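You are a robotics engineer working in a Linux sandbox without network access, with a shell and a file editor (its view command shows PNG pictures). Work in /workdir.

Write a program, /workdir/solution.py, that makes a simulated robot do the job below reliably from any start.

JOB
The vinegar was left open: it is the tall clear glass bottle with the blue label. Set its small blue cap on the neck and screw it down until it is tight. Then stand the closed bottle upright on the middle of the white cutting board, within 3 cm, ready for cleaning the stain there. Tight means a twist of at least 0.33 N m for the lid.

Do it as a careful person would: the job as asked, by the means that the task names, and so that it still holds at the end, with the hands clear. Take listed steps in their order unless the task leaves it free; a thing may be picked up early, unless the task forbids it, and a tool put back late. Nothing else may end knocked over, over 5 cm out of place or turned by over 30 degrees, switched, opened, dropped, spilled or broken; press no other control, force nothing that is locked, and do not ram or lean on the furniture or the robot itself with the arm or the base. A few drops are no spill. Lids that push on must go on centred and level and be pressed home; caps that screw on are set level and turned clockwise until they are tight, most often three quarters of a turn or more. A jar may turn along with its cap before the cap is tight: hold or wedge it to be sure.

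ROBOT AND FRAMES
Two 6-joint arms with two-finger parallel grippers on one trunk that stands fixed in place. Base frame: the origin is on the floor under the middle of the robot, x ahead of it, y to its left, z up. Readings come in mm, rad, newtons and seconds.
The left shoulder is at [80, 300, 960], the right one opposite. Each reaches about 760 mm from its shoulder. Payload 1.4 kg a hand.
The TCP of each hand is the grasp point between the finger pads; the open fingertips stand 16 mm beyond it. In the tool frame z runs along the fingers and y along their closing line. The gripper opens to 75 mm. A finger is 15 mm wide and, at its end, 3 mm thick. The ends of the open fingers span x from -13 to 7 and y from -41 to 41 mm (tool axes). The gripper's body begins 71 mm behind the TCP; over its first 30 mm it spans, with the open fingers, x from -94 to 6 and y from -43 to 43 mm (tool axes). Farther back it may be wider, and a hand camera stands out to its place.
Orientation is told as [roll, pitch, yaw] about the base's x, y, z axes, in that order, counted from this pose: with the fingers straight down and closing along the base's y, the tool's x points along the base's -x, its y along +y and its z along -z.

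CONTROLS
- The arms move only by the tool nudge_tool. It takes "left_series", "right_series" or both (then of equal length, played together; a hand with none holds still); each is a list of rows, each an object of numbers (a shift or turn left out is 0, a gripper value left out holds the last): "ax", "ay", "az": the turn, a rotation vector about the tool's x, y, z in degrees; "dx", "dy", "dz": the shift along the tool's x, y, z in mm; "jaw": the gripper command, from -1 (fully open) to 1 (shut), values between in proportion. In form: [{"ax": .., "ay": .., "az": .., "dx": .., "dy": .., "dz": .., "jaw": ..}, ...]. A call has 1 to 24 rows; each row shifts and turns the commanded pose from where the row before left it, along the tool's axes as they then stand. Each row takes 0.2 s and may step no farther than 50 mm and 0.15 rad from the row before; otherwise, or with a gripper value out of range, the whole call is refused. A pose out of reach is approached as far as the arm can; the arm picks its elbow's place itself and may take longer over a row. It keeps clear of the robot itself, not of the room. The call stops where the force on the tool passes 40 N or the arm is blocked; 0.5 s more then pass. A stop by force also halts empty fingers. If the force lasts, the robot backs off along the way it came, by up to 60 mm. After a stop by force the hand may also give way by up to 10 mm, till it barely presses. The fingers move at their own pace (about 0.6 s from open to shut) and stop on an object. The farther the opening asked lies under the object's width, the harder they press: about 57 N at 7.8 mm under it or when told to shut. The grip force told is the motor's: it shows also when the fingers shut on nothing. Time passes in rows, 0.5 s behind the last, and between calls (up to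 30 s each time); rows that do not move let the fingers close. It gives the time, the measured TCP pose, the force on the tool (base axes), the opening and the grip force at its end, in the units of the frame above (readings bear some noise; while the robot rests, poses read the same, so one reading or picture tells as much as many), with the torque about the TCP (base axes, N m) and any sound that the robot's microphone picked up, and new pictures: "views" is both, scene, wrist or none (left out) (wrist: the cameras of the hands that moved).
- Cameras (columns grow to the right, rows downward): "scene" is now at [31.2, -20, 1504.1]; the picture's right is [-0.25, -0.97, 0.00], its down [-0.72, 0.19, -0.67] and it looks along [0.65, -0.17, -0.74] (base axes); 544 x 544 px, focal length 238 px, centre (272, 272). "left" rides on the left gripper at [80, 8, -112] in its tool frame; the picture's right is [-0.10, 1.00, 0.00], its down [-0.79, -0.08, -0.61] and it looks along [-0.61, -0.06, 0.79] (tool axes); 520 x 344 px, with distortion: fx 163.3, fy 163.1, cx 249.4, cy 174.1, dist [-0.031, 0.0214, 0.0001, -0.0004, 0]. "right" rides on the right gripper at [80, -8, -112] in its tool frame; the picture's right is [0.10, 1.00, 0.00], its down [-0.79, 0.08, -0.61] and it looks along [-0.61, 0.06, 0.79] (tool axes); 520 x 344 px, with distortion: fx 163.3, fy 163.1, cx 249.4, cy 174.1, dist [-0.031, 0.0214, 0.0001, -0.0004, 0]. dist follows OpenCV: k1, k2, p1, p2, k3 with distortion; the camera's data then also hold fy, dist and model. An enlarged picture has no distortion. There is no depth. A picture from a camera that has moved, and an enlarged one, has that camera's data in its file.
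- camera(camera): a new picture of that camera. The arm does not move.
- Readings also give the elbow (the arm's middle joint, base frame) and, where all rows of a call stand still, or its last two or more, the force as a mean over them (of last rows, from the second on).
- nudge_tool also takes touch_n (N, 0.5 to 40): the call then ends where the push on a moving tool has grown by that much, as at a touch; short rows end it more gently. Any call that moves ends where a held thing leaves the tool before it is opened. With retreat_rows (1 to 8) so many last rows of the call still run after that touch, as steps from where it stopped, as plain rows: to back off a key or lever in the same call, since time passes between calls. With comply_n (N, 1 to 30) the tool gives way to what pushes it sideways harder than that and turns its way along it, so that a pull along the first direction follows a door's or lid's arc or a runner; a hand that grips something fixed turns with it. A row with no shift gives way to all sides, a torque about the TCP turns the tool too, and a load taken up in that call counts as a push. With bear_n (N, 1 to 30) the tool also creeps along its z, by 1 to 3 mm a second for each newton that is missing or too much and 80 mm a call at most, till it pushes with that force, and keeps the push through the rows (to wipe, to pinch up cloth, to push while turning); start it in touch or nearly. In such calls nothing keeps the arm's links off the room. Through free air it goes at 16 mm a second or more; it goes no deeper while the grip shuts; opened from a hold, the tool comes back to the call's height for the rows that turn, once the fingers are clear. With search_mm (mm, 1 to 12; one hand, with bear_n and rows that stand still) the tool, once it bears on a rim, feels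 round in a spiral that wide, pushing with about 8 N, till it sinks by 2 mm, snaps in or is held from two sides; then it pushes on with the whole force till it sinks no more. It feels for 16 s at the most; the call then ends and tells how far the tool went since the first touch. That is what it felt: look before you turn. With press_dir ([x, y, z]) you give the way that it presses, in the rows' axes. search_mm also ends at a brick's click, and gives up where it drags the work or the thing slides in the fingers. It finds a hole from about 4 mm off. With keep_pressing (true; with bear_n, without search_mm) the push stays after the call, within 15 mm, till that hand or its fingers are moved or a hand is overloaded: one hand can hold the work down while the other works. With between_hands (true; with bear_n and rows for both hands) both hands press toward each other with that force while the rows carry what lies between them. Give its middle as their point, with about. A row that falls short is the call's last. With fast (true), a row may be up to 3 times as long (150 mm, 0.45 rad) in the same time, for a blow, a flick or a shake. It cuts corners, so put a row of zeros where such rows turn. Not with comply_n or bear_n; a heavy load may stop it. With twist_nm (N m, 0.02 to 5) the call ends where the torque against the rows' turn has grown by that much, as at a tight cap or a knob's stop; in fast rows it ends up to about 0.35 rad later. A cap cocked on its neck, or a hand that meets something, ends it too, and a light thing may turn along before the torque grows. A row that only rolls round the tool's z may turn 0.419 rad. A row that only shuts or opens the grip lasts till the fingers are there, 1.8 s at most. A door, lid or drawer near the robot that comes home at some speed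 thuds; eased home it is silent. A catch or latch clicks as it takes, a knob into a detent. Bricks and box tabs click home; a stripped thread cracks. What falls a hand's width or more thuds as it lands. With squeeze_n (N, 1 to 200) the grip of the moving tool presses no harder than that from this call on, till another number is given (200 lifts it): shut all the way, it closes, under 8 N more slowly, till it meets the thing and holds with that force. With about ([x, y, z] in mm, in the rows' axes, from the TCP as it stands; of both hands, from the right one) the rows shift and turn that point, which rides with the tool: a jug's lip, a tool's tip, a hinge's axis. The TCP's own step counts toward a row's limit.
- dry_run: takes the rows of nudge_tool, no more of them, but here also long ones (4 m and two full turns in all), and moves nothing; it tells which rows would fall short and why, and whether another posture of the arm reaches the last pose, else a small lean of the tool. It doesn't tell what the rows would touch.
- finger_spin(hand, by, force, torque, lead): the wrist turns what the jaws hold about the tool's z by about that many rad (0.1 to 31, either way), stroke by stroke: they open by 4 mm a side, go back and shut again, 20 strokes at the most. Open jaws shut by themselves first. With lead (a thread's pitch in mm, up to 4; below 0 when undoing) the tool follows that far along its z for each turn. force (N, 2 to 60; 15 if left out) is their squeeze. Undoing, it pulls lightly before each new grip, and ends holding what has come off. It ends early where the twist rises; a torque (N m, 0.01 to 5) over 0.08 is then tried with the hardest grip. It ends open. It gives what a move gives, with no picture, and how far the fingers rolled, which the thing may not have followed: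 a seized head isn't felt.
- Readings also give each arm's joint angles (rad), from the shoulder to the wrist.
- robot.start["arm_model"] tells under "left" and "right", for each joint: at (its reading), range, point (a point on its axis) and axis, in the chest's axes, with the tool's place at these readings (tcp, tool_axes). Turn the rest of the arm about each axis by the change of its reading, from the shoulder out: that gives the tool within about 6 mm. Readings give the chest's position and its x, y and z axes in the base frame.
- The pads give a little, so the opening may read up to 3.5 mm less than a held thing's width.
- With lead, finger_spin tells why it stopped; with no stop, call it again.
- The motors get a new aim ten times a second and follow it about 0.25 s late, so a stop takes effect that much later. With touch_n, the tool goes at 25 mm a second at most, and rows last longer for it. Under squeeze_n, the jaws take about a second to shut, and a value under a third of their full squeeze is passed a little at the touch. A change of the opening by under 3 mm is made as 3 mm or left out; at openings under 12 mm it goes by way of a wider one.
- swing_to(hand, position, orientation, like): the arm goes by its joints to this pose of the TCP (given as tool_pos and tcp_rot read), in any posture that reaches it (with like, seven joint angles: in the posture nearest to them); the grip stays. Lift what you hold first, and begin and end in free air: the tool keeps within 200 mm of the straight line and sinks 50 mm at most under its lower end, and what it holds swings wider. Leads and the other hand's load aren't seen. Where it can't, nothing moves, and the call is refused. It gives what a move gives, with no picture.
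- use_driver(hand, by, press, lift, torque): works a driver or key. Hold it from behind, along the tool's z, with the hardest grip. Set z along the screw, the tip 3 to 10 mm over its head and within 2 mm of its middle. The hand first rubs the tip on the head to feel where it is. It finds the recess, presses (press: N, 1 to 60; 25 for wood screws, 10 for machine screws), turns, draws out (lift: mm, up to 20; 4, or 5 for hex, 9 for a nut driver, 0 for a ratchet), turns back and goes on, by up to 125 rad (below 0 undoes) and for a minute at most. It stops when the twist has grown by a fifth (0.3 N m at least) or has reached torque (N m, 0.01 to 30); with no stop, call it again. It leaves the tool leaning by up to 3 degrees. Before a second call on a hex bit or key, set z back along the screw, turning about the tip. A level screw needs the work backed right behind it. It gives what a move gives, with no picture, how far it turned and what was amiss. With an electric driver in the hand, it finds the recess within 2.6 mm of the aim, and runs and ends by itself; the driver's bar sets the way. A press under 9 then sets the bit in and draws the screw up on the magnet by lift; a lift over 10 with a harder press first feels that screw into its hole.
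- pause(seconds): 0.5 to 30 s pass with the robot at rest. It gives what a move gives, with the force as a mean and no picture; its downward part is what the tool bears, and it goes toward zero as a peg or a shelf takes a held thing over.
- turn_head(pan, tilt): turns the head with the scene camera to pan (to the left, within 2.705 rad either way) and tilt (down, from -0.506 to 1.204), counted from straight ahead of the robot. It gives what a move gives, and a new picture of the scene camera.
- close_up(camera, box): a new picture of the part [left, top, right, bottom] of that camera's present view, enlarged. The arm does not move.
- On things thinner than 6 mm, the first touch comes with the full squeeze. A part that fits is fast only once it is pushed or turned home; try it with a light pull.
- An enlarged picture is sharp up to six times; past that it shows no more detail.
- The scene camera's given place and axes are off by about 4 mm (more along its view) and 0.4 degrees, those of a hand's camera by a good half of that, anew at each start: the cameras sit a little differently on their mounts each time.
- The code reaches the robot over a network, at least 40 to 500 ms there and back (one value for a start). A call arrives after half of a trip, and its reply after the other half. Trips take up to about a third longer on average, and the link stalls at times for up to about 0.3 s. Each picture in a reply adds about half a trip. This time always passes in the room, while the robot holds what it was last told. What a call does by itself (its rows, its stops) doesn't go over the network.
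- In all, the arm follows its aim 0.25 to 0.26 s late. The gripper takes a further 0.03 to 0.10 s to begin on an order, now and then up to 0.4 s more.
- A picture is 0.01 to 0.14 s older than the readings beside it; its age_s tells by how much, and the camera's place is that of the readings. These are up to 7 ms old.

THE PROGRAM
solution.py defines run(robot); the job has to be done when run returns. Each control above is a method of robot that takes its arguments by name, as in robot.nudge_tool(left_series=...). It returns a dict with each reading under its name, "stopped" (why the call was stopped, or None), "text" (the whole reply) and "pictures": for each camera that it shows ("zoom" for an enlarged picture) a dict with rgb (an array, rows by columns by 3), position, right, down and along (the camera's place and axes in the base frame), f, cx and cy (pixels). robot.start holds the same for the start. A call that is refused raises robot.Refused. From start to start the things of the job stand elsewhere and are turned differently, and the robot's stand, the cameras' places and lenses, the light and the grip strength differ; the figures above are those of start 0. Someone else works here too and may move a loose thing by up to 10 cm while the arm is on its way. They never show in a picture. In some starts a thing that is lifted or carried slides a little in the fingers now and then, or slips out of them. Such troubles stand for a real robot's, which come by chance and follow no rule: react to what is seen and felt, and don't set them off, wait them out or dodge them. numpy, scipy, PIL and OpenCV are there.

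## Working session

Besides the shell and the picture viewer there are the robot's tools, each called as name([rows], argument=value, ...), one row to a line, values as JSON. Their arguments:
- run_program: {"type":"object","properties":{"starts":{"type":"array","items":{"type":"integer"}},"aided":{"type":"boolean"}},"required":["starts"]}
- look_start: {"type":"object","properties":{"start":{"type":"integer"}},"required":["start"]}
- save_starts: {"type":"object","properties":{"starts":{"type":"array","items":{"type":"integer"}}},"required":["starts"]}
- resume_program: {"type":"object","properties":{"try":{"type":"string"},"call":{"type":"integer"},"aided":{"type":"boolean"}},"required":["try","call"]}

Start 0 reads:
time_s: 0.0
left_tool_pos: [397.4, 302.7, 885.6]
left_tcp_rot: [0.005, -0.002, 0.0]
left_ft_force: [-0.6, -0.9, 0.2]
left_torque: [0.04, 0.0, 0.04]
left_opening: 75.0
left_gripper_force: 0.1
left_joint angles: [-0.005, 0.466, 0.0, 1.627, 1.047, 1.576, -0.003]
left_elbow: [199.0, 301.1, 1196.0]
right_tool_pos: [396.5, -302.4, 884.4]
right_tcp_rot: [-0.007, 0.002, 0.001]
right_ft_force: [-0.5, 0.1, -0.4]
right_torque: [-0.02, 0.0, 0.03]
right_opening: 75.0
right_gripper_force: 0.1
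right_joint angles: [-0.003, 0.466, 0.0, 1.63, 1.045, 1.578, -0.005]
right_elbow: [199.1, -299.8, 1196.1]
chest position: [-0.0, 0.0, 959.9]
chest axes: [[1.0, 0.0, 0.0], [0.0, 1.0, 0.0], [0.0, 0.0, 1.0]]
head pan, tilt: [-0.253, 0.836]
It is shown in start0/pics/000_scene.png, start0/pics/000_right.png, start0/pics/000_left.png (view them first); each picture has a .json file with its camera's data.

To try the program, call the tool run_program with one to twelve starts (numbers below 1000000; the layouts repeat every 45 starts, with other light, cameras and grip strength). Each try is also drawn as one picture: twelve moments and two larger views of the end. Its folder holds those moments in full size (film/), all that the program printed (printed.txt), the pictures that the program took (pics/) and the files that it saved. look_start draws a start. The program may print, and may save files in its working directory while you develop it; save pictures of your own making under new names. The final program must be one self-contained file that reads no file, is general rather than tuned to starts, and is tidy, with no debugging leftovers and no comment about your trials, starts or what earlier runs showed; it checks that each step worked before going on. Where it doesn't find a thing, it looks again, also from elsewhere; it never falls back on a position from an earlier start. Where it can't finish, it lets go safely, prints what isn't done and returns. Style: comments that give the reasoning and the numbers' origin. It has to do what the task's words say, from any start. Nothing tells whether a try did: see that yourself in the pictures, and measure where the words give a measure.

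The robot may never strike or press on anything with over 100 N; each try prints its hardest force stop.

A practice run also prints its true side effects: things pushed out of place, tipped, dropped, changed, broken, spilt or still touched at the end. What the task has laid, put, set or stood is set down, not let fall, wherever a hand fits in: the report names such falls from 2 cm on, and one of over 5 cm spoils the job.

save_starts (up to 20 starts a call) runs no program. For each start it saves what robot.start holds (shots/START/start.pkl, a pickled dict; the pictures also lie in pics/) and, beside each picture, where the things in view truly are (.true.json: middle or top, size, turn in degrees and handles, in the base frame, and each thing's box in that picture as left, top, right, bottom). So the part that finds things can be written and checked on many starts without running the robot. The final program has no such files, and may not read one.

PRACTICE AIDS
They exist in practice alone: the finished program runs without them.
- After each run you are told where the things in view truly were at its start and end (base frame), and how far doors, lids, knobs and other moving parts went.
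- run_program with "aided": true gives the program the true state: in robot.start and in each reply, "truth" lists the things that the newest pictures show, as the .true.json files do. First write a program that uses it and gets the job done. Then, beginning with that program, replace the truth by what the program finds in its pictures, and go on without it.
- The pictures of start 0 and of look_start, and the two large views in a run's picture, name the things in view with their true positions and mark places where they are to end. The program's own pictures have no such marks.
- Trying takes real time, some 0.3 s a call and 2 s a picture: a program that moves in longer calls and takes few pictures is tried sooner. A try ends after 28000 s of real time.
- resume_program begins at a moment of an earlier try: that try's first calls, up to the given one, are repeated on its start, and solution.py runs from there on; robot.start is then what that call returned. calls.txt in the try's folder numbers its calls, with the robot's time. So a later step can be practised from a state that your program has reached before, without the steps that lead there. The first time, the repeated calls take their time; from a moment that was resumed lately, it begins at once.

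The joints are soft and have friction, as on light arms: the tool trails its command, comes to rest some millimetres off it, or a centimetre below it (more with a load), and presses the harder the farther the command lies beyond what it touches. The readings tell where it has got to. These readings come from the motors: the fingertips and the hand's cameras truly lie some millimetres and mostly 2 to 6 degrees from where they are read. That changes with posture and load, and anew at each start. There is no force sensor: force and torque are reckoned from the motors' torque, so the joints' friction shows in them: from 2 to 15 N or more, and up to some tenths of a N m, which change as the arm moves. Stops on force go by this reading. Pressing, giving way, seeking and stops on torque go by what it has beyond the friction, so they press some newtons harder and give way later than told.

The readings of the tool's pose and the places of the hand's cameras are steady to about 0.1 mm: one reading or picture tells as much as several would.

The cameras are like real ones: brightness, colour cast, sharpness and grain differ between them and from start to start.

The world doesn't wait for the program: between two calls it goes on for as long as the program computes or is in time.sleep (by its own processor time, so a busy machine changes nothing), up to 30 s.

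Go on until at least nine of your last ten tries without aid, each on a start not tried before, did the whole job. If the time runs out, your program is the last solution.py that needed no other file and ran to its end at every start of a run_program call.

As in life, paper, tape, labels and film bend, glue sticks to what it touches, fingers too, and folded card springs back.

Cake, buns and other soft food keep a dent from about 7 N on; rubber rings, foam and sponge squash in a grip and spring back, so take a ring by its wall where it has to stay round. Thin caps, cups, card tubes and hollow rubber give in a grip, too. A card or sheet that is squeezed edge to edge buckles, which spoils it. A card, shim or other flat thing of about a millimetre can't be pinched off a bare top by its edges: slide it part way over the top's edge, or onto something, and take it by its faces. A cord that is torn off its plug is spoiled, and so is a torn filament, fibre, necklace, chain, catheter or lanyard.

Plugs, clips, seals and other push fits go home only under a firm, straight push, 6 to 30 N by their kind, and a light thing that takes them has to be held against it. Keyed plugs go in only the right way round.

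```bash
cd /workdir; ls -laR . | head -50; cat start0/pics/*.json; nproc; python3 -c "import sys, cv2, numpy, scipy; print(sys.version, cv2.__version__, numpy.__version__, scipy.__version__)"
```

```text
.:
total 16
drwxr-xr-x  4 agent agent 4096 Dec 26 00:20 .
drwxr-xr-x 22 root  root  4096 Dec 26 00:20 ..
drwxr-xr-x  2 agent agent 4096 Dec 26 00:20 pics
drwxr-xr-x  3 agent agent 4096 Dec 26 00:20 start0

./pics:
total 8
drwxr-xr-x 2 agent agent 4096 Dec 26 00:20 .
drwxr-xr-x 4 agent agent 4096 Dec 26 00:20 ..

./start0:
total 12
drwxr-xr-x 3 agent agent 4096 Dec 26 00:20 .
drwxr-xr-x 4 agent agent 4096 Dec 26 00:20 ..
drwxr-xr-x 2 agent agent 4096 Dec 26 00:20 pics

./start0/pics:
total 996
drwxr-xr-x 2 agent agent   4096 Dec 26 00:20 .
drwxr-xr-x 3 agent agent   4096 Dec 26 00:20 ..
-rw-r--r-- 1 agent agent    274 Jan  1  1970 000_left.json
-rw-r--r-- 1 agent agent 245907 Jan  1  1970 000_left.png
-rw-r--r-- 1 agent agent    275 Jan  1  1970 000_right.json
-rw-r--r-- 1 agent agent 264751 Jan  1  1970 000_right.png
-rw-r--r-- 1 agent agent    195 Jan  1  1970 000_scene.json
-rw-r--r-- 1 agent agent 479903 Jan  1  1970 000_scene.png
{"position": [318.8, 309.8, 997.9], "right": [0.0964, 0.9953, 0.0058], "down": [0.7856, -0.0796, 0.6136], "along": [0.6112, -0.0547, -0.7896], "f": 163.3, "cx": 249.4, "cy": 174.1, "fy": 163.1, "dist": [-0.031, 0.0214, 0.0001, -0.0004, 0], "model": "radial", "age_s": 0.039}{"position": [317.9, -308.6, 996.6], "right": [-0.0989, 0.9951, -0.0067], "down": [0.7875, 0.0823, 0.6108], "along": [0.6084, 0.0551, -0.7918], "f": 163.3, "cx": 249.4, "cy": 174.1, "fy": 163.1, "dist": [-0.031, 0.0214, 0.0001, -0.0004, 0], "model": "radial", "age_s": 0.036}{"position": [31.2, -20.0, 1504.1], "right": [-0.2508, -0.968, 0.0], "down": [-0.7183, 0.1861, -0.6703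], "along": [0.6489, -0.1681, -0.7421], "f": 238.2, "cx": 272.0, "cy": 272.0, "age_s": 0.017}2
3.13.15 (main, Aug  5 2026, 12:25:43) [GCC 15.3.0] 4.12.0 2.3.5 1.16.1
```

View /workdir/start0/pics/000_scene.png

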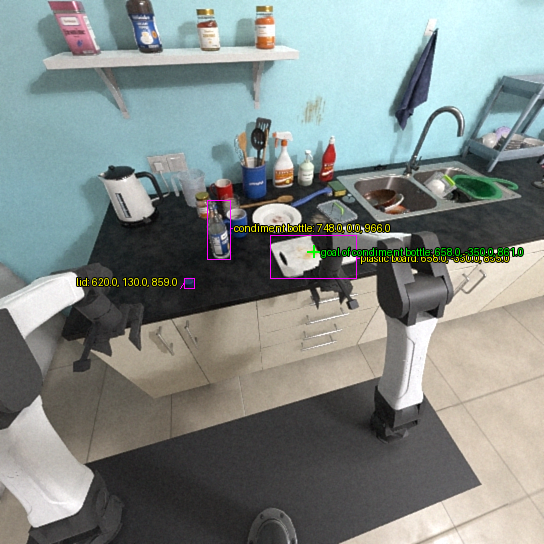

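View /workdir/start0/pics/000_right.png

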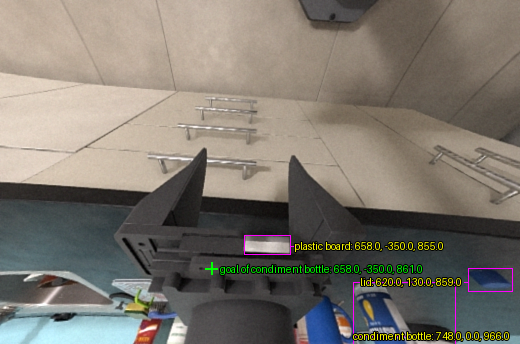

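View /workdir/start0/pics/000_left.png

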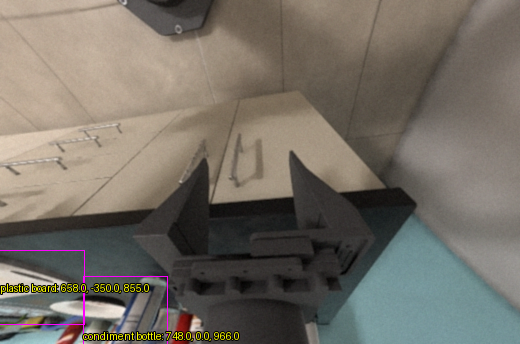

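save_starts(starts=[0,1,2,3,4,5,6,7,8,9,10,11,12,13,14,15,16,17,18,19])

```text
shots/0: start.pkl, pics/000_scene.true.json, pics/000_right.true.json, pics/000_left.true.json
shots/1: start.pkl, pics/000_scene.true.json, pics/000_right.true.json, pics/000_left.true.json
shots/2: start.pkl, pics/000_scene.true.json, pics/000_right.true.json, pics/000_left.true.json
shots/3: start.pkl, pics/000_scene.true.json, pics/000_right.true.json, pics/000_left.true.json
shots/4: start.pkl, pics/000_scene.true.json, pics/000_right.true.json, pics/000_left.true.json
shots/5: start.pkl, pics/000_scene.true.json, pics/000_right.true.json, pics/000_left.true.json
shots/6: start.pkl, pics/000_scene.true.json, pics/000_right.true.json, pics/000_left.true.json
shots/7: start.pkl, pics/000_scene.true.json, pics/000_right.true.json, pics/000_left.true.json
shots/8: start.pkl, pics/000_scene.true.json, pics/000_right.true.json, pics/000_left.true.json
shots/9: start.pkl, pics/000_scene.true.json, pics/000_right.true.json, pics/000_left.true.json
shots/10: start.pkl, pics/000_scene.true.json, pics/000_right.true.json, pics/000_left.true.json
shots/11: start.pkl, pics/000_scene.true.json, pics/000_right.true.json, pics/000_left.true.json
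shots/12: start.pkl, pics/000_scene.true.json, pics/000_right.true.json, pics/000_left.true.json
shots/13: start.pkl, pics/000_scene.true.json, pics/000_right.true.json, pics/000_left.true.json
shots/14: start.pkl, pics/000_scene.true.json, pics/000_right.true.json, pics/000_left.true.json
shots/15: start.pkl, pics/000_scene.true.json, pics/000_right.true.json, pics/000_left.true.json
shots/16: start.pkl, pics/000_scene.true.json, pics/000_right.true.json, pics/000_left.true.json
shots/17: start.pkl, pics/000_scene.true.json, pics/000_right.true.json, pics/000_left.true.json
shots/18: start.pkl, pics/000_scene.true.json, pics/000_right.true.json, pics/000_left.true.json
shots/19: start.pkl, pics/000_scene.true.json, pics/000_right.true.json, pics/000_left.true.json
```

```bash
cd /workdir; ls shots/0 shots/0/pics; cat shots/0/pics/000_scene.true.json; echo; python3 -c "
import pickle
d=pickle.load(open('shots/0/start.pkl','rb'))
for k,v in d.items():
    if k=='pictures':
        for c,p in v.items():
            print(c,{a:(b if a!='rgb' else b.shape) for a,b in p.items()})
    else: print(k,repr(v))
"
```

```text
shots/0:
pics
start.pkl

shots/0/pics:
000_left.json
000_left.png
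000_left.true.json
000_right.json
000_right.png
000_right.true.json
000_scene.json
000_scene.png
000_scene.true.json
{"time_s": 0.0, "things": [{"name": "condiment bottle", "centre": [748.0, 0.0, 966.0], "size": [66.0, 66.0, 233.0], "yaw": -23.0, "tilt": 0, "foot_top_z": [850.0, 1083.0], "box": [207, 200, 230, 259]}, {"name": "board", "top": [658.0, -350.0, 861.0], "size": [276.0, 171.0], "yaw": 94.0}, {"name": "plastic board", "centre": [658.0, -350.0, 855.0], "size": [300.0, 190.0, 11.0], "yaw": 94.0, "tilt": 0, "foot_top_z": [850.0, 861.0], "box": [270, 235, 356, 278]}, {"name": "lid", "centre": [620.0, 130.0, 859.0], "size": [32.0, 32.0, 18.0], "yaw": -90.0, "tilt": 0, "foot_top_z": [850.0, 868.0], "box": [184, 278, 194, 288]}]}
stopped None
text 'time_s: 0.0\nleft_tool_pos: [397.4, 302.7, 885.6]\nleft_tcp_rot: [0.005, -0.002, 0.0]\nleft_ft_force: [-0.6, -0.9, 0.2]\nleft_torque: [0.04, 0.0, 0.04]\nleft_opening: 75.0\nleft_gripper_force: 0.1\nleft_joint angles: [-0.005, 0.466, 0.0, 1.627, 1.047, 1.576, -0.003]\nleft_elbow: [199.0, 301.1, 1196.0]\nright_tool_pos: [396.5, -302.4, 884.4]\nright_tcp_rot: [-0.007, 0.002, 0.001]\nright_ft_force: [-0.5, 0.1, -0.4]\nright_torque: [-0.02, 0.0, 0.03]\nright_opening: 75.0\nright_gripper_force: 0.1\nright_joint angles: [-0.003, 0.466, 0.0, 1.63, 1.045, 1.578, -0.005]\nright_elbow: [199.1, -299.8, 1196.1]\nchest position: [-0.0, 0.0, 959.9]\nchest axes: [[1.0, 0.0, 0.0], [0.0, 1.0, 0.0], [0.0, 0.0, 1.0]]\nhead pan, tilt: [-0.253, 0.836]'
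time_s 0.0
left_tool_pos [397.4, 302.7, 885.6]
left_tcp_rot [0.005, -0.002, 0.0]
left_ft_force [-0.6, -0.9, 0.2]
left_torque [0.04, 0.0, 0.04]
left_opening 75.0
left_gripper_force 0.1
left_joint angles [-0.005, 0.466, 0.0, 1.627, 1.047, 1.576, -0.003]
left_elbow [199.0, 301.1, 1196.0]
right_tool_pos [396.5, -302.4, 884.4]
right_tcp_rot [-0.007, 0.002, 0.001]
right_ft_force [-0.5, 0.1, -0.4]
right_torque [-0.02, 0.0, 0.03]
right_opening 75.0
right_gripper_force 0.1
right_joint angles [-0.003, 0.466, 0.0, 1.63, 1.045, 1.578, -0.005]
right_elbow [199.1, -299.8, 1196.1]
chest position [-0.0, 0.0, 959.9]
chest axes [[1.0, 0.0, 0.0], [0.0, 1.0, 0.0], [0.0, 0.0, 1.0]]
head pan, tilt [-0.253, 0.836]
scene {'position': array([  31.2,  -20. , 1504.1]), 'right': array([-0.2508, -0.968 ,  0.    ]), 'down': array([-0.7183,  0.1861, -0.6703]), 'along': array([ 0.6489, -0.1681, -0.7421]), 'f': 238.2, 'cx': 272.0, 'cy': 272.0, 'age_s': 0.017, 'rgb': (544, 544, 3)}
right {'position': array([ 317.9, -308.6,  996.6]), 'right': array([-0.0989,  0.9951, -0.0067]), 'down': array([0.7875, 0.0823, 0.6108]), 'along': array([ 0.6084,  0.0551, -0.7918]), 'f': 163.3, 'cx': 249.4, 'cy': 174.1, 'fy': 163.1, 'dist': array([-0.031 ,  0.0214,  0.0001, -0.0004,  0.    ]), 'model': 'radial', 'age_s': 0.036, 'rgb': (344, 520, 3)}
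left {'position': array([318.8, 309.8, 997.9]), 'right': array([0.0964, 0.9953, 0.0058]), 'down': array([ 0.7856, -0.0796,  0.6136]), 'along': array([ 0.6112, -0.0547, -0.7896]), 'f': 163.3, 'cx': 249.4, 'cy': 174.1, 'fy': 163.1, 'dist': array([-0.031 ,  0.0214,  0.0001, -0.0004,  0.    ]), 'model': 'radial', 'age_s': 0.039, 'rgb': (344, 520, 3)}
arm_model {'left': {'at': [-0.00506, 0.46583, 0.0, 1.62595, 1.04755, 1.57673, -0.00436], 'range': [[-2.58309, 3.01942], [-1.53589, 2.05949], [0.0, 0.0], [0.03491, 3.05433], [-1.53589, 1.53589], [0.03491, 3.10669], [-2.05949, 2.05949]], 'point': [[60.0, 300.0, -40.9], [80.0, 300.1, 0.0], [80.0, 300.1, 0.0], [198.6, 300.7, 235.9], [440.9, 301.9, 166.0], [480.6, 302.2, 92.1], [441.2, 302.2, 56.7]], 'axis': [[0.0, 0.0, -1.0], [-0.0051, 1.0, 0.0], [0.0, 0.0, 0.0], [-0.0051, 1.0, 0.0], [-0.0051, 1.0, 0.0], [1.0, 0.0051, 0.0023], [-0.0022, -0.0059, 1.0]], 'slides': [False, False, False, False, False, False, False], 'tcp': [397.5, 302.9, -74.4], 'tool_axes': [[-1.0, -0.0008, -0.0022], [-0.0009, 1.0, 0.0059], [0.0022, 0.0059, -1.0]]}, 'right': {'at': [-0.00367, 0.46688, 0.0, 1.62979, 1.04598, 1.57743, -0.00506], 'range': [[-2.58309, 3.01942], [-1.53589, 2.05949], [0.0, 0.0], [0.03491, 3.05433], [-1.53589, 1.53589], [0.03491, 3.10669], [-2.05949, 2.05949]], 'point': [[60.0, -300.0, -40.9], [80.0, -300.0, 0.0], [80.0, -300.0, 0.0], [198.8, -300.5, 235.8], [440.8, -301.3, 164.7], [480.3, -301.5, 90.6], [440.7, -301.6, 55.4]], 'axis': [[0.0, 0.0, 1.0], [0.0036, 1.0, 0.0], [0.0, 0.0, 0.0], [0.0036, 1.0, 0.0], [0.0036, 1.0, 0.0], [-1.0, 0.0036, 0.001], [-0.001, -0.0066, -1.0]], 'slides': [False, False, False, False, False, False, False], 'tcp': [396.6, -302.5, -75.6], 'tool_axes': [[-1.0, -0.0014, 0.001], [-0.0014, 1.0, -0.0066], [-0.001, -0.0066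, -1.0]]}}
```

save_starts(starts=[20,21,22,23,24,25,26,27,28,29,30,31,32,33,34,35,36,37,38,39])

```text
shots/20: start.pkl, pics/000_scene.true.json, pics/000_right.true.json, pics/000_left.true.json
shots/21: start.pkl, pics/000_scene.true.json, pics/000_right.true.json, pics/000_left.true.json
shots/22: start.pkl, pics/000_scene.true.json, pics/000_right.true.json, pics/000_left.true.json
shots/23: start.pkl, pics/000_scene.true.json, pics/000_right.true.json, pics/000_left.true.json
shots/24: start.pkl, pics/000_scene.true.json, pics/000_right.true.json, pics/000_left.true.json
shots/25: start.pkl, pics/000_scene.true.json, pics/000_right.true.json, pics/000_left.true.json
shots/26: start.pkl, pics/000_scene.true.json, pics/000_right.true.json, pics/000_left.true.json
shots/27: start.pkl, pics/000_scene.true.json, pics/000_right.true.json, pics/000_left.true.json
shots/28: start.pkl, pics/000_scene.true.json, pics/000_right.true.json, pics/000_left.true.json
shots/29: start.pkl, pics/000_scene.true.json, pics/000_right.true.json, pics/000_left.true.json
shots/30: start.pkl, pics/000_scene.true.json, pics/000_right.true.json, pics/000_left.true.json
shots/31: start.pkl, pics/000_scene.true.json, pics/000_right.true.json, pics/000_left.true.json
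shots/32: start.pkl, pics/000_scene.true.json, pics/000_right.true.json, pics/000_left.true.json
shots/33: start.pkl, pics/000_scene.true.json, pics/000_right.true.json, pics/000_left.true.json
shots/34: start.pkl, pics/000_scene.true.json, pics/000_right.true.json, pics/000_left.true.json
shots/35: start.pkl, pics/000_scene.true.json, pics/000_right.true.json, pics/000_left.true.json
shots/36: start.pkl, pics/000_scene.true.json, pics/000_right.true.json, pics/000_left.true.json
shots/37: start.pkl, pics/000_scene.true.json, pics/000_right.true.json, pics/000_left.true.json
shots/38: start.pkl, pics/000_scene.true.json, pics/000_right.true.json, pics/000_left.true.json
shots/39: start.pkl, pics/000_scene.true.json, pics/000_right.true.json, pics/000_left.true.json
```

save_starts(starts=[40,41,42,43,44,45,46,47,48,49,50,51,52,53,54,55,56,57,58,59])

```text
shots/40: start.pkl, pics/000_scene.true.json, pics/000_right.true.json, pics/000_left.true.json
shots/41: start.pkl, pics/000_scene.true.json, pics/000_right.true.json, pics/000_left.true.json
shots/42: start.pkl, pics/000_scene.true.json, pics/000_right.true.json, pics/000_left.true.json
shots/43: start.pkl, pics/000_scene.true.json, pics/000_right.true.json, pics/000_left.true.json
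shots/44: start.pkl, pics/000_scene.true.json, pics/000_right.true.json, pics/000_left.true.json
shots/45: start.pkl, pics/000_scene.true.json, pics/000_right.true.json, pics/000_left.true.json
shots/46: start.pkl, pics/000_scene.true.json, pics/000_right.true.json, pics/000_left.true.json
shots/47: start.pkl, pics/000_scene.true.json, pics/000_right.true.json, pics/000_left.true.json
shots/48: start.pkl, pics/000_scene.true.json, pics/000_right.true.json, pics/000_left.true.json
shots/49: start.pkl, pics/000_scene.true.json, pics/000_right.true.json, pics/000_left.true.json
shots/50: start.pkl, pics/000_scene.true.json, pics/000_right.true.json, pics/000_left.true.json
shots/51: start.pkl, pics/000_scene.true.json, pics/000_right.true.json, pics/000_left.true.json
shots/52: start.pkl, pics/000_scene.true.json, pics/000_right.true.json, pics/000_left.true.json
shots/53: start.pkl, pics/000_scene.true.json, pics/000_right.true.json, pics/000_left.true.json
shots/54: start.pkl, pics/000_scene.true.json, pics/000_right.true.json, pics/000_left.true.json
shots/55: start.pkl, pics/000_scene.true.json, pics/000_right.true.json, pics/000_left.true.json
shots/56: start.pkl, pics/000_scene.true.json, pics/000_right.true.json, pics/000_left.true.json
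shots/57: start.pkl, pics/000_scene.true.json, pics/000_right.true.json, pics/000_left.true.json
shots/58: start.pkl, pics/000_scene.true.json, pics/000_right.true.json, pics/000_left.true.json
shots/59: start.pkl, pics/000_scene.true.json, pics/000_right.true.json, pics/000_left.true.json
```

```bash
cd /workdir; cat > tab.py <<'E'
import pickle, json
for s in range(60):
    d=pickle.load(open(f'shots/{s}/start.pkl','rb'))
    t=json.load(open(f'shots/{s}/pics/000_scene.true.json'))
    o={x['name']:x for x in t['things']}
    def f(n):
        if n not in o: return n+' none'
        x=o[n]; return f"{x.get('centre')} {x['size']} y{x['yaw']:.0f} t{x.get('tilt')}"
    print(s,f('condiment bottle'),'|',f('lid'),'|',f('plastic board'),'|',d['head pan, tilt'],d['chest position'],[k for k in o if k not in('condiment bottle','lid','plastic board','board')], d['left_tool_pos'])
E
python3 tab.py
cat > mont.py <<'E'
import sys, cv2, numpy as np
def mont(files,out,cols=3,scale=1.0,crop=None):
    ims=[]
    for f in files:
        im=cv2.imread(f)
        if crop: im=im[crop[1]:crop[3],crop[0]:crop[2]]
        im=cv2.resize(im,None,fx=scale,fy=scale,interpolation=cv2.INTER_CUBIC)
        cv2.putText(im,f[-32:],(3,14),0,0.45,(0,255,255),1)
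        ims.append(im)
    h=max(i.shape[0] for i in ims); w=max(i.shape[1] for i in ims)
    rows=(len(ims)+cols-1)//cols
    M=np.zeros((rows*h,cols*w,3),np.uint8)
    for k,i in enumerate(ims):
        M[k//cols*h:k//cols*h+i.shape[0],k%cols*w:k%cols*w+i.shape[1]]=i
    cv2.imwrite(out,M)
if __name__=='__main__':
    mont(sys.argv[4:],sys.argv[1],int(sys.argv[2]),float(sys.argv[3]))
E
python3 -c "
from mont import mont
mont([f'shots/{s}/pics/000_scene.png' for s in range(12)],'/tmp/m.png',3,1.3,(60,100,480,380))"
```

```text
0 [748.0, 0.0, 966.0] [66.0, 66.0, 233.0] y-23 t0 | [620.0, 130.0, 859.0] [32.0, 32.0, 18.0] y-90 t0 | [658.0, -350.0, 855.0] [300.0, 190.0, 11.0] y94 t0 | [-0.253, 0.836] [-0.0, 0.0, 959.9] [] [397.4, 302.7, 885.6]
1 [546.0, 32.0, 966.0] [66.0, 66.0, 233.0] y-79 t0 | [570.0, 180.0, 859.0] [32.0, 32.0, 18.0] y-90 t0 | [588.0, -198.0, 855.0] [300.0, 190.0, 11.0] y-101 t0 | [-0.204, 0.897] [0.2, -0.1, 960.0] ['top drawer unit drawer'] [400.0, 300.0, 894.6]
2 [600.0, 72.0, 966.0] [66.0, 66.0, 233.0] y-57 t0 | [620.0, 180.0, 859.0] [32.0, 32.0, 18.0] y-90 t0 | [626.0, -203.0, 855.0] [300.0, 190.0, 11.0] y108 t0 | [-0.18, 0.862] [0.1, -0.3, 960.0] [] [396.7, 297.3, 885.6]
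3 [718.0, 47.0, 966.0] [66.0, 66.0, 233.0] y-41 t0 | [670.0, 230.0, 859.0] [32.0, 32.0, 18.0] y-90 t0 | [678.0, -205.0, 855.0] [300.0, 190.0, 11.0] y-112 t0 | [-0.131, 0.71] [0.0, 0.0, 960.0] [] [398.1, 300.0, 891.3]
4 [540.0, 31.0, 966.0] [66.0, 66.0, 233.0] y73 t0 | [570.0, 130.0, 859.0] [32.0, 32.0, 18.0] y-90 t0 | [567.0, -228.0, 855.0] [300.0, 190.0, 11.0] y-101 t0 | [-0.208, 0.984] [0.0, 0.1, 960.1] ['top drawer unit drawer', 'left pot cupboard door'] [397.3, 299.9, 885.6]
5 [666.0, 70.0, 966.0] [66.0, 66.0, 233.0] y-1 t0 | [670.0, 180.0, 859.0] [32.0, 32.0, 18.0] y-90 t0 | [682.0, -170.0, 855.0] [300.0, 190.0, 11.0] y-96 t0 | [-0.091, 0.579] [0.0, -0.1, 960.0] [] [397.7, 299.6, 885.5]
6 [520.0, 38.0, 966.0] [66.0, 66.0, 233.0] y-81 t0 | [570.0, 180.0, 859.0] [32.0, 32.0, 18.0] y-90 t0 | [590.0, -180.0, 855.0] [300.0, 190.0, 11.0] y-90 t0 | [-0.213, 0.764] [-0.0, 0.0, 960.0] ['top drawer unit drawer', 'left pot cupboard door'] [398.7, 299.7, 885.0]
7 [675.0, 30.0, 966.0] [66.0, 66.0, 233.0] y140 t0 | [620.0, 180.0, 859.0] [32.0, 32.0, 18.0] y-90 t0 | [640.0, -180.0, 855.0] [300.0, 190.0, 11.0] y-90 t0 | [-0.194, 0.771] [0.1, 0.1, 960.0] [] [400.2, 300.6, 886.3]
8 [692.0, 127.0, 966.0] [66.0, 66.0, 233.0] y-19 t0 | [620.0, 180.0, 859.0] [32.0, 32.0, 18.0] y-90 t0 | [605.0, -254.0, 855.0] [300.0, 190.0, 11.0] y-102 t0 | [-0.169, 0.648] [-0.1, -0.0, 959.9] [] [394.1, 299.5, 887.5]
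9 [699.0, 90.0, 966.0] [66.0, 66.0, 233.0] y-79 t0 | [620.0, 180.0, 859.0] [32.0, 32.0, 18.0] y-90 t0 | [657.0, -203.0, 855.0] [300.0, 190.0, 11.0] y99 t0 | [-0.093, 0.876] [-0.1, 0.0, 960.0] [] [398.2, 301.1, 885.2]
10 [659.0, 157.0, 966.0] [66.0, 66.0, 233.0] y-36 t0 | [570.0, 180.0, 859.0] [32.0, 32.0, 18.0] y-90 t0 | [590.0, -180.0, 855.0] [300.0, 190.0, 11.0] y-90 t0 | [0.016, 0.935] [0.0, -0.1, 960.1] ['top drawer unit drawer', 'left pot cupboard door'] [397.0, 300.0, 885.2]
11 [598.0, 112.0, 966.0] [66.0, 66.0, 233.0] y-41 t0 | [620.0, 230.0, 859.0] [32.0, 32.0, 18.0] y-90 t0 | [610.0, -263.0, 855.0] [300.0, 190.0, 11.0] y100 t0 | [-0.119, 0.885] [0.0, -0.1, 960.2] [] [397.6, 301.1, 885.5]
12 [713.0, 36.0, 966.0] [66.0, 66.0, 233.0] y-173 t0 | [620.0, 130.0, 859.0] [32.0, 32.0, 18.0] y-90 t0 | [625.0, -252.0, 855.0] [300.0, 190.0, 11.0] y78 t0 | [-0.248, 0.6] [0.0, 0.0, 959.9] [] [396.8, 302.5, 884.9]
13 [667.0, 35.0, 966.0] [66.0, 66.0, 233.0] y-13 t0 | [570.0, 180.0, 859.0] [32.0, 32.0, 18.0] y-90 t0 | [551.0, -287.0, 855.0] [300.0, 190.0, 11.0] y100 t0 | [-0.248, 0.75] [-0.2, -0.1, 960.0] ['top drawer unit drawer'] [393.2, 300.8, 889.8]
14 [719.0, 34.0, 966.0] [66.0, 66.0, 233.0] y-21 t0 | [620.0, 130.0, 859.0] [32.0, 32.0, 18.0] y-90 t0 | [608.0, -230.0, 855.0] [300.0, 190.0, 11.0] y75 t0 | [-0.239, 0.84] [-0.1, 0.1, 959.9] [] [396.8, 301.1, 885.5]
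15 [534.0, 102.0, 966.0] [66.0, 66.0, 233.0] y-79 t0 | [570.0, 180.0, 859.0] [32.0, 32.0, 18.0] y-90 t0 | [605.0, -138.0, 855.0] [300.0, 190.0, 11.0] y93 t0 | [-0.119, 0.871] [0.2, 0.1, 960.1] ['top drawer unit drawer', 'left pot cupboard door'] [399.5, 301.1, 886.4]
16 [710.0, 73.0, 966.0] [66.0, 66.0, 233.0] y101 t0 | [620.0, 130.0, 859.0] [32.0, 32.0, 18.0] y-90 t0 | [668.0, -190.0, 855.0] [300.0, 190.0, 11.0] y-95 t0 | [-0.056, 0.85] [0.2, -0.1, 960.0] [] [398.2, 301.3, 884.9]
17 [636.0, 47.0, 966.0] [66.0, 66.0, 233.0] y72 t0 | [570.0, 130.0, 859.0] [32.0, 32.0, 18.0] y-90 t0 | [565.0, -293.0, 855.0] [300.0, 190.0, 11.0] y-71 t0 | [-0.307, 0.944] [0.0, 0.0, 960.0] ['top drawer unit drawer', 'left pot cupboard door'] [397.7, 300.3, 885.3]
18 [706.0, 101.0, 966.0] [66.0, 66.0, 233.0] y-155 t0 | [620.0, 130.0, 859.0] [32.0, 32.0, 18.0] y-90 t0 | [597.0, -217.0, 855.0] [300.0, 190.0, 11.0] y96 t0 | [-0.134, 0.897] [-0.1, 0.2, 960.1] [] [397.7, 297.9, 885.3]
19 [629.0, 121.0, 966.0] [66.0, 66.0, 233.0] y-24 t0 | [570.0, 230.0, 859.0] [32.0, 32.0, 18.0] y-90 t0 | [554.0, -121.0, 855.0] [300.0, 190.0, 11.0] y-90 t0 | [0.122, 0.916] [0.1, -0.1, 959.9] ['top drawer unit drawer'] [397.1, 299.8, 884.8]
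20 [646.0, 63.0, 966.0] [66.0, 66.0, 233.0] y-67 t0 | [570.0, 180.0, 859.0] [32.0, 32.0, 18.0] y-90 t0 | [629.0, -232.0, 855.0] [300.0, 190.0, 11.0] y90 t0 | [-0.01, 0.92] [-0.1, -0.3, 959.9] ['top drawer unit drawer', 'left pot cupboard door'] [397.6, 300.3, 885.7]
21 [694.0, 125.0, 966.0] [66.0, 66.0, 233.0] y-95 t0 | [620.0, 180.0, 859.0] [32.0, 32.0, 18.0] y-90 t0 | [587.0, -270.0, 855.0] [300.0, 190.0, 11.0] y-93 t0 | [-0.093, 0.894] [0.0, 0.1, 960.0] [] [397.9, 299.8, 885.5]
22 [657.0, 46.0, 966.0] [66.0, 66.0, 233.0] y157 t0 | [620.0, 180.0, 859.0] [32.0, 32.0, 18.0] y-90 t0 | [665.0, -176.0, 855.0] [300.0, 190.0, 11.0] y-91 t0 | [-0.098, 0.841] [-0.1, 0.1, 960.0] [] [397.3, 297.0, 885.4]
23 [600.0, 53.0, 966.0] [66.0, 66.0, 233.0] y163 t0 | [570.0, 180.0, 859.0] [32.0, 32.0, 18.0] y-90 t0 | [590.0, -180.0, 855.0] [300.0, 190.0, 11.0] y-90 t0 | [-0.15, 0.953] [0.1, -0.0, 960.0] ['top drawer unit drawer', 'left pot cupboard door'] [398.7, 302.2, 887.1]
24 [749.0, 60.0, 966.0] [66.0, 66.0, 233.0] y68 t0 | [670.0, 130.0, 859.0] [32.0, 32.0, 18.0] y-90 t0 | [709.0, -296.0, 855.0] [300.0, 190.0, 11.0] y-94 t0 | [-0.176, 0.592] [0.1, 0.0, 960.0] [] [398.1, 301.4, 885.4]
25 [564.0, 53.0, 966.0] [66.0, 66.0, 233.0] y57 t0 | [620.0, 180.0, 859.0] [32.0, 32.0, 18.0] y-90 t0 | [626.0, -156.0, 855.0] [300.0, 190.0, 11.0] y90 t0 | [-0.099, 0.913] [0.1, 0.1, 959.9] [] [396.9, 297.7, 884.9]
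26 [704.0, 56.0, 966.0] [66.0, 66.0, 233.0] y-16 t0 | [670.0, 180.0, 859.0] [32.0, 32.0, 18.0] y-90 t0 | [665.0, -174.0, 855.0] [300.0, 190.0, 11.0] y98 t0 | [-0.103, 0.724] [-0.1, -0.0, 960.0] [] [398.3, 300.8, 886.0]
27 [754.0, 22.0, 966.0] [66.0, 66.0, 233.0] y-35 t0 | [670.0, 130.0, 859.0] [32.0, 32.0, 18.0] y-90 t0 | [698.0, -286.0, 855.0] [300.0, 190.0, 11.0] y99 t0 | [0.042, 0.637] [-0.0, 0.1, 959.9] [] [396.7, 300.8, 885.1]
28 [603.0, 33.0, 966.0] [66.0, 66.0, 233.0] y74 t0 | [670.0, 180.0, 859.0] [32.0, 32.0, 18.0] y-90 t0 | [690.0, -180.0, 855.0] [300.0, 190.0, 11.0] y-90 t0 | [-0.246, 0.766] [0.1, 0.0, 960.0] [] [399.0, 300.4, 884.4]
29 [692.0, 113.0, 966.0] [66.0, 66.0, 233.0] y31 t0 | [620.0, 230.0, 859.0] [32.0, 32.0, 18.0] y-90 t0 | [601.0, -122.0, 855.0] [300.0, 190.0, 11.0] y-102 t0 | [0.033, 0.778] [0.1, 0.1, 959.9] [] [392.6, 300.3, 891.1]
30 [669.0, 110.0, 966.0] [66.0, 66.0, 233.0] y174 t0 | [620.0, 180.0, 859.0] [32.0, 32.0, 18.0] y-90 t0 | [620.0, -226.0, 855.0] [300.0, 190.0, 11.0] y-67 t0 | [-0.206, 0.661] [-0.0, -0.1, 960.1] [] [398.2, 299.7, 891.3]
31 [696.0, 150.0, 966.0] [66.0, 66.0, 233.0] y-130 t0 | [620.0, 180.0, 859.0] [32.0, 32.0, 18.0] y-90 t0 | [626.0, -83.0, 855.0] [300.0, 190.0, 11.0] y83 t0 | [-0.014, 0.803] [0.1, -0.0, 960.0] [] [394.5, 299.0, 888.5]
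32 [651.0, 37.0, 966.0] [66.0, 66.0, 233.0] y-45 t0 | [570.0, 130.0, 859.0] [32.0, 32.0, 18.0] y-90 t0 | [568.0, -355.0, 855.0] [300.0, 190.0, 11.0] y-90 t0 | [-0.188, 0.684] [-0.0, -0.1, 959.9] ['top drawer unit drawer', 'left pot cupboard door'] [395.7, 299.5, 888.1]
33 [666.0, 46.0, 966.0] [66.0, 66.0, 233.0] y160 t0 | [620.0, 180.0, 859.0] [32.0, 32.0, 18.0] y-90 t0 | [618.0, -222.0, 855.0] [300.0, 190.0, 11.0] y75 t0 | [-0.077, 0.918] [-0.1, 0.2, 959.9] [] [393.7, 299.6, 891.5]
34 [552.0, 111.0, 966.0] [66.0, 66.0, 233.0] y12 t0 | [570.0, 180.0, 859.0] [32.0, 32.0, 18.0] y-90 t0 | [574.0, -240.0, 855.0] [300.0, 190.0, 11.0] y-118 t0 | [-0.112, 0.661] [0.1, -0.0, 960.0] ['top drawer unit drawer', 'left pot cupboard door'] [399.7, 300.2, 885.2]
35 [698.0, 28.0, 966.0] [66.0, 66.0, 233.0] y155 t0 | [620.0, 180.0, 859.0] [32.0, 32.0, 18.0] y-90 t0 | [665.0, -232.0, 855.0] [300.0, 190.0, 11.0] y95 t0 | [-0.239, 0.709] [0.0, -0.2, 960.0] [] [393.7, 299.1, 888.2]
36 [594.0, 91.0, 966.0] [66.0, 66.0, 233.0] y-62 t0 | [620.0, 230.0, 859.0] [32.0, 32.0, 18.0] y-90 t0 | [640.0, -130.0, 855.0] [300.0, 190.0, 11.0] y-90 t0 | [-0.003, 0.661] [-0.0, -0.1, 959.9] [] [394.0, 302.6, 891.0]
37 [645.0, 29.0, 966.0] [66.0, 66.0, 233.0] y-44 t0 | [620.0, 130.0, 859.0] [32.0, 32.0, 18.0] y-90 t0 | [636.0, -269.0, 855.0] [300.0, 190.0, 11.0] y-82 t0 | [-0.26, 0.771] [-0.2, -0.0, 960.1] [] [397.4, 301.1, 886.0]
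38 [678.0, 65.0, 966.0] [66.0, 66.0, 233.0] y-65 t0 | [620.0, 230.0, 859.0] [32.0, 32.0, 18.0] y-90 t0 | [640.0, -203.0, 855.0] [300.0, 190.0, 11.0] y78 t0 | [-0.021, 0.911] [-0.1, 0.0, 959.8] [] [398.5, 300.2, 886.0]
39 [655.0, 120.0, 966.0] [66.0, 66.0, 233.0] y-94 t0 | [570.0, 180.0, 859.0] [32.0, 32.0, 18.0] y-90 t0 | [581.0, -244.0, 855.0] [300.0, 190.0, 11.0] y-74 t0 | [-0.113, 0.866] [0.1, 0.0, 960.1] ['top drawer unit drawer', 'left pot cupboard door'] [397.6, 300.7, 885.4]
40 [646.0, 90.0, 966.0] [66.0, 66.0, 233.0] y-72 t0 | [620.0, 230.0, 859.0] [32.0, 32.0, 18.0] y-90 t0 | [663.0, -240.0, 855.0] [300.0, 190.0, 11.0] y88 t0 | [-0.12, 0.618] [0.0, 0.1, 960.0] [] [398.4, 300.4, 885.0]
41 [712.0, 71.0, 966.0] [66.0, 66.0, 233.0] y166 t0 | [620.0, 180.0, 859.0] [32.0, 32.0, 18.0] y-90 t0 | [614.0, -177.0, 855.0] [300.0, 190.0, 11.0] y91 t0 | [-0.08, 0.726] [0.1, -0.1, 960.0] [] [394.7, 298.3, 885.7]
42 [629.0, 73.0, 966.0] [66.0, 66.0, 233.0] y-143 t0 | [620.0, 180.0, 859.0] [32.0, 32.0, 18.0] y-90 t0 | [614.0, -181.0, 855.0] [300.0, 190.0, 11.0] y96 t0 | [-0.209, 0.749] [-0.2, 0.0, 960.0] [] [398.9, 301.1, 886.0]
43 [597.0, 69.0, 966.0] [66.0, 66.0, 233.0] y-146 t0 | [620.0, 180.0, 859.0] [32.0, 32.0, 18.0] y-90 t0 | [609.0, -203.0, 855.0] [300.0, 190.0, 11.0] y97 t0 | [0.009, 0.906] [0.1, 0.0, 959.9] [] [395.6, 302.8, 885.7]
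44 [701.0, 128.0, 966.0] [66.0, 66.0, 233.0] y28 t0 | [620.0, 180.0, 859.0] [32.0, 32.0, 18.0] y-90 t0 | [623.0, -120.0, 855.0] [300.0, 190.0, 11.0] y101 t0 | [0.051, 0.817] [-0.0, -0.1, 959.9] [] [397.7, 301.6, 885.3]
45 [748.0, 0.0, 966.0] [66.0, 66.0, 233.0] y-23 t0 | [620.0, 130.0, 859.0] [32.0, 32.0, 18.0] y-90 t0 | [658.0, -350.0, 855.0] [300.0, 190.0, 11.0] y94 t0 | [-0.099, 0.773] [0.0, 0.0, 960.1] [] [397.4, 299.3, 885.3]
46 [546.0, 32.0, 966.0] [66.0, 66.0, 233.0] y-79 t0 | [570.0, 180.0, 859.0] [32.0, 32.0, 18.0] y-90 t0 | [588.0, -198.0, 855.0] [300.0, 190.0, 11.0] y-101 t0 | [-0.007, 0.705] [0.1, -0.1, 960.0] ['top drawer unit drawer'] [401.0, 297.1, 898.1]
47 [600.0, 72.0, 966.0] [66.0, 66.0, 233.0] y-57 t0 | [620.0, 180.0, 859.0] [32.0, 32.0, 18.0] y-90 t0 | [626.0, -203.0, 855.0] [300.0, 190.0, 11.0] y108 t0 | [-0.105, 0.876] [-0.1, -0.1, 960.0] [] [396.4, 298.7, 884.6]
48 [718.0, 47.0, 966.0] [66.0, 66.0, 233.0] y-41 t0 | [670.0, 230.0, 859.0] [32.0, 32.0, 18.0] y-90 t0 | [678.0, -205.0, 855.0] [300.0, 190.0, 11.0] y-112 t0 | [-0.033, 0.738] [0.0, -0.1, 960.0] [] [398.1, 299.8, 888.8]
49 [540.0, 31.0, 966.0] [66.0, 66.0, 233.0] y73 t0 | [570.0, 130.0, 859.0] [32.0, 32.0, 18.0] y-90 t0 | [567.0, -228.0, 855.0] [300.0, 190.0, 11.0] y-101 t0 | [-0.284, 0.794] [-0.1, 0.1, 960.1] ['top drawer unit drawer', 'left pot cupboard door'] [397.2, 300.0, 884.9]
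50 [666.0, 70.0, 966.0] [66.0, 66.0, 233.0] y-1 t0 | [670.0, 180.0, 859.0] [32.0, 32.0, 18.0] y-90 t0 | [682.0, -170.0, 855.0] [300.0, 190.0, 11.0] y-96 t0 | [-0.047, 0.634] [-0.1, -0.1, 960.1] [] [397.3, 299.3, 884.8]
51 [520.0, 38.0, 966.0] [66.0, 66.0, 233.0] y-81 t0 | [570.0, 180.0, 859.0] [32.0, 32.0, 18.0] y-90 t0 | [590.0, -180.0, 855.0] [300.0, 190.0, 11.0] y-90 t0 | [-0.176, 0.97] [0.1, -0.0, 959.9] ['top drawer unit drawer', 'left pot cupboard door'] [398.7, 299.8, 884.7]
52 [675.0, 30.0, 966.0] [66.0, 66.0, 233.0] y140 t0 | [620.0, 180.0, 859.0] [32.0, 32.0, 18.0] y-90 t0 | [640.0, -180.0, 855.0] [300.0, 190.0, 11.0] y-90 t0 | [-0.019, 0.721] [-0.1, 0.0, 959.9] [] [399.8, 300.6, 885.2]
53 [692.0, 127.0, 966.0] [66.0, 66.0, 233.0] y-19 t0 | [620.0, 180.0, 859.0] [32.0, 32.0, 18.0] y-90 t0 | [605.0, -254.0, 855.0] [300.0, 190.0, 11.0] y-102 t0 | [-0.216, 0.895] [0.1, -0.0, 960.0] [] [394.5, 301.1, 887.5]
54 [699.0, 90.0, 966.0] [66.0, 66.0, 233.0] y-79 t0 | [620.0, 180.0, 859.0] [32.0, 32.0, 18.0] y-90 t0 | [657.0, -203.0, 855.0] [300.0, 190.0, 11.0] y99 t0 | [-0.215, 0.583] [-0.1, 0.0, 959.9] [] [397.7, 297.2, 884.7]
55 [659.0, 157.0, 966.0] [66.0, 66.0, 233.0] y-36 t0 | [570.0, 180.0, 859.0] [32.0, 32.0, 18.0] y-90 t0 | [590.0, -180.0, 855.0] [300.0, 190.0, 11.0] y-90 t0 | [-0.026, 0.857] [0.1, -0.0, 960.1] ['top drawer unit drawer', 'left pot cupboard door'] [396.7, 299.7, 885.1]
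56 [598.0, 112.0, 966.0] [66.0, 66.0, 233.0] y-41 t0 | [620.0, 230.0, 859.0] [32.0, 32.0, 18.0] y-90 t0 | [610.0, -263.0, 855.0] [300.0, 190.0, 11.0] y100 t0 | [-0.126, 0.862] [-0.0, 0.1, 960.2] [] [397.5, 299.9, 885.5]
57 [713.0, 36.0, 966.0] [66.0, 66.0, 233.0] y-173 t0 | [620.0, 130.0, 859.0] [32.0, 32.0, 18.0] y-90 t0 | [625.0, -252.0, 855.0] [300.0, 190.0, 11.0] y78 t0 | [-0.288, 0.733] [-0.2, 0.0, 959.9] [] [396.8, 300.2, 885.1]
58 [667.0, 35.0, 966.0] [66.0, 66.0, 233.0] y-13 t0 | [570.0, 180.0, 859.0] [32.0, 32.0, 18.0] y-90 t0 | [551.0, -287.0, 855.0] [300.0, 190.0, 11.0] y100 t0 | [-0.197, 0.848] [0.1, -0.2, 960.1] ['top drawer unit drawer'] [393.4, 300.8, 889.8]
59 [719.0, 34.0, 966.0] [66.0, 66.0, 233.0] y-21 t0 | [620.0, 130.0, 859.0] [32.0, 32.0, 18.0] y-90 t0 | [608.0, -230.0, 855.0] [300.0, 190.0, 11.0] y75 t0 | [-0.244, 0.665] [-0.2, 0.1, 960.0] [] [396.9, 298.6, 885.3]
```

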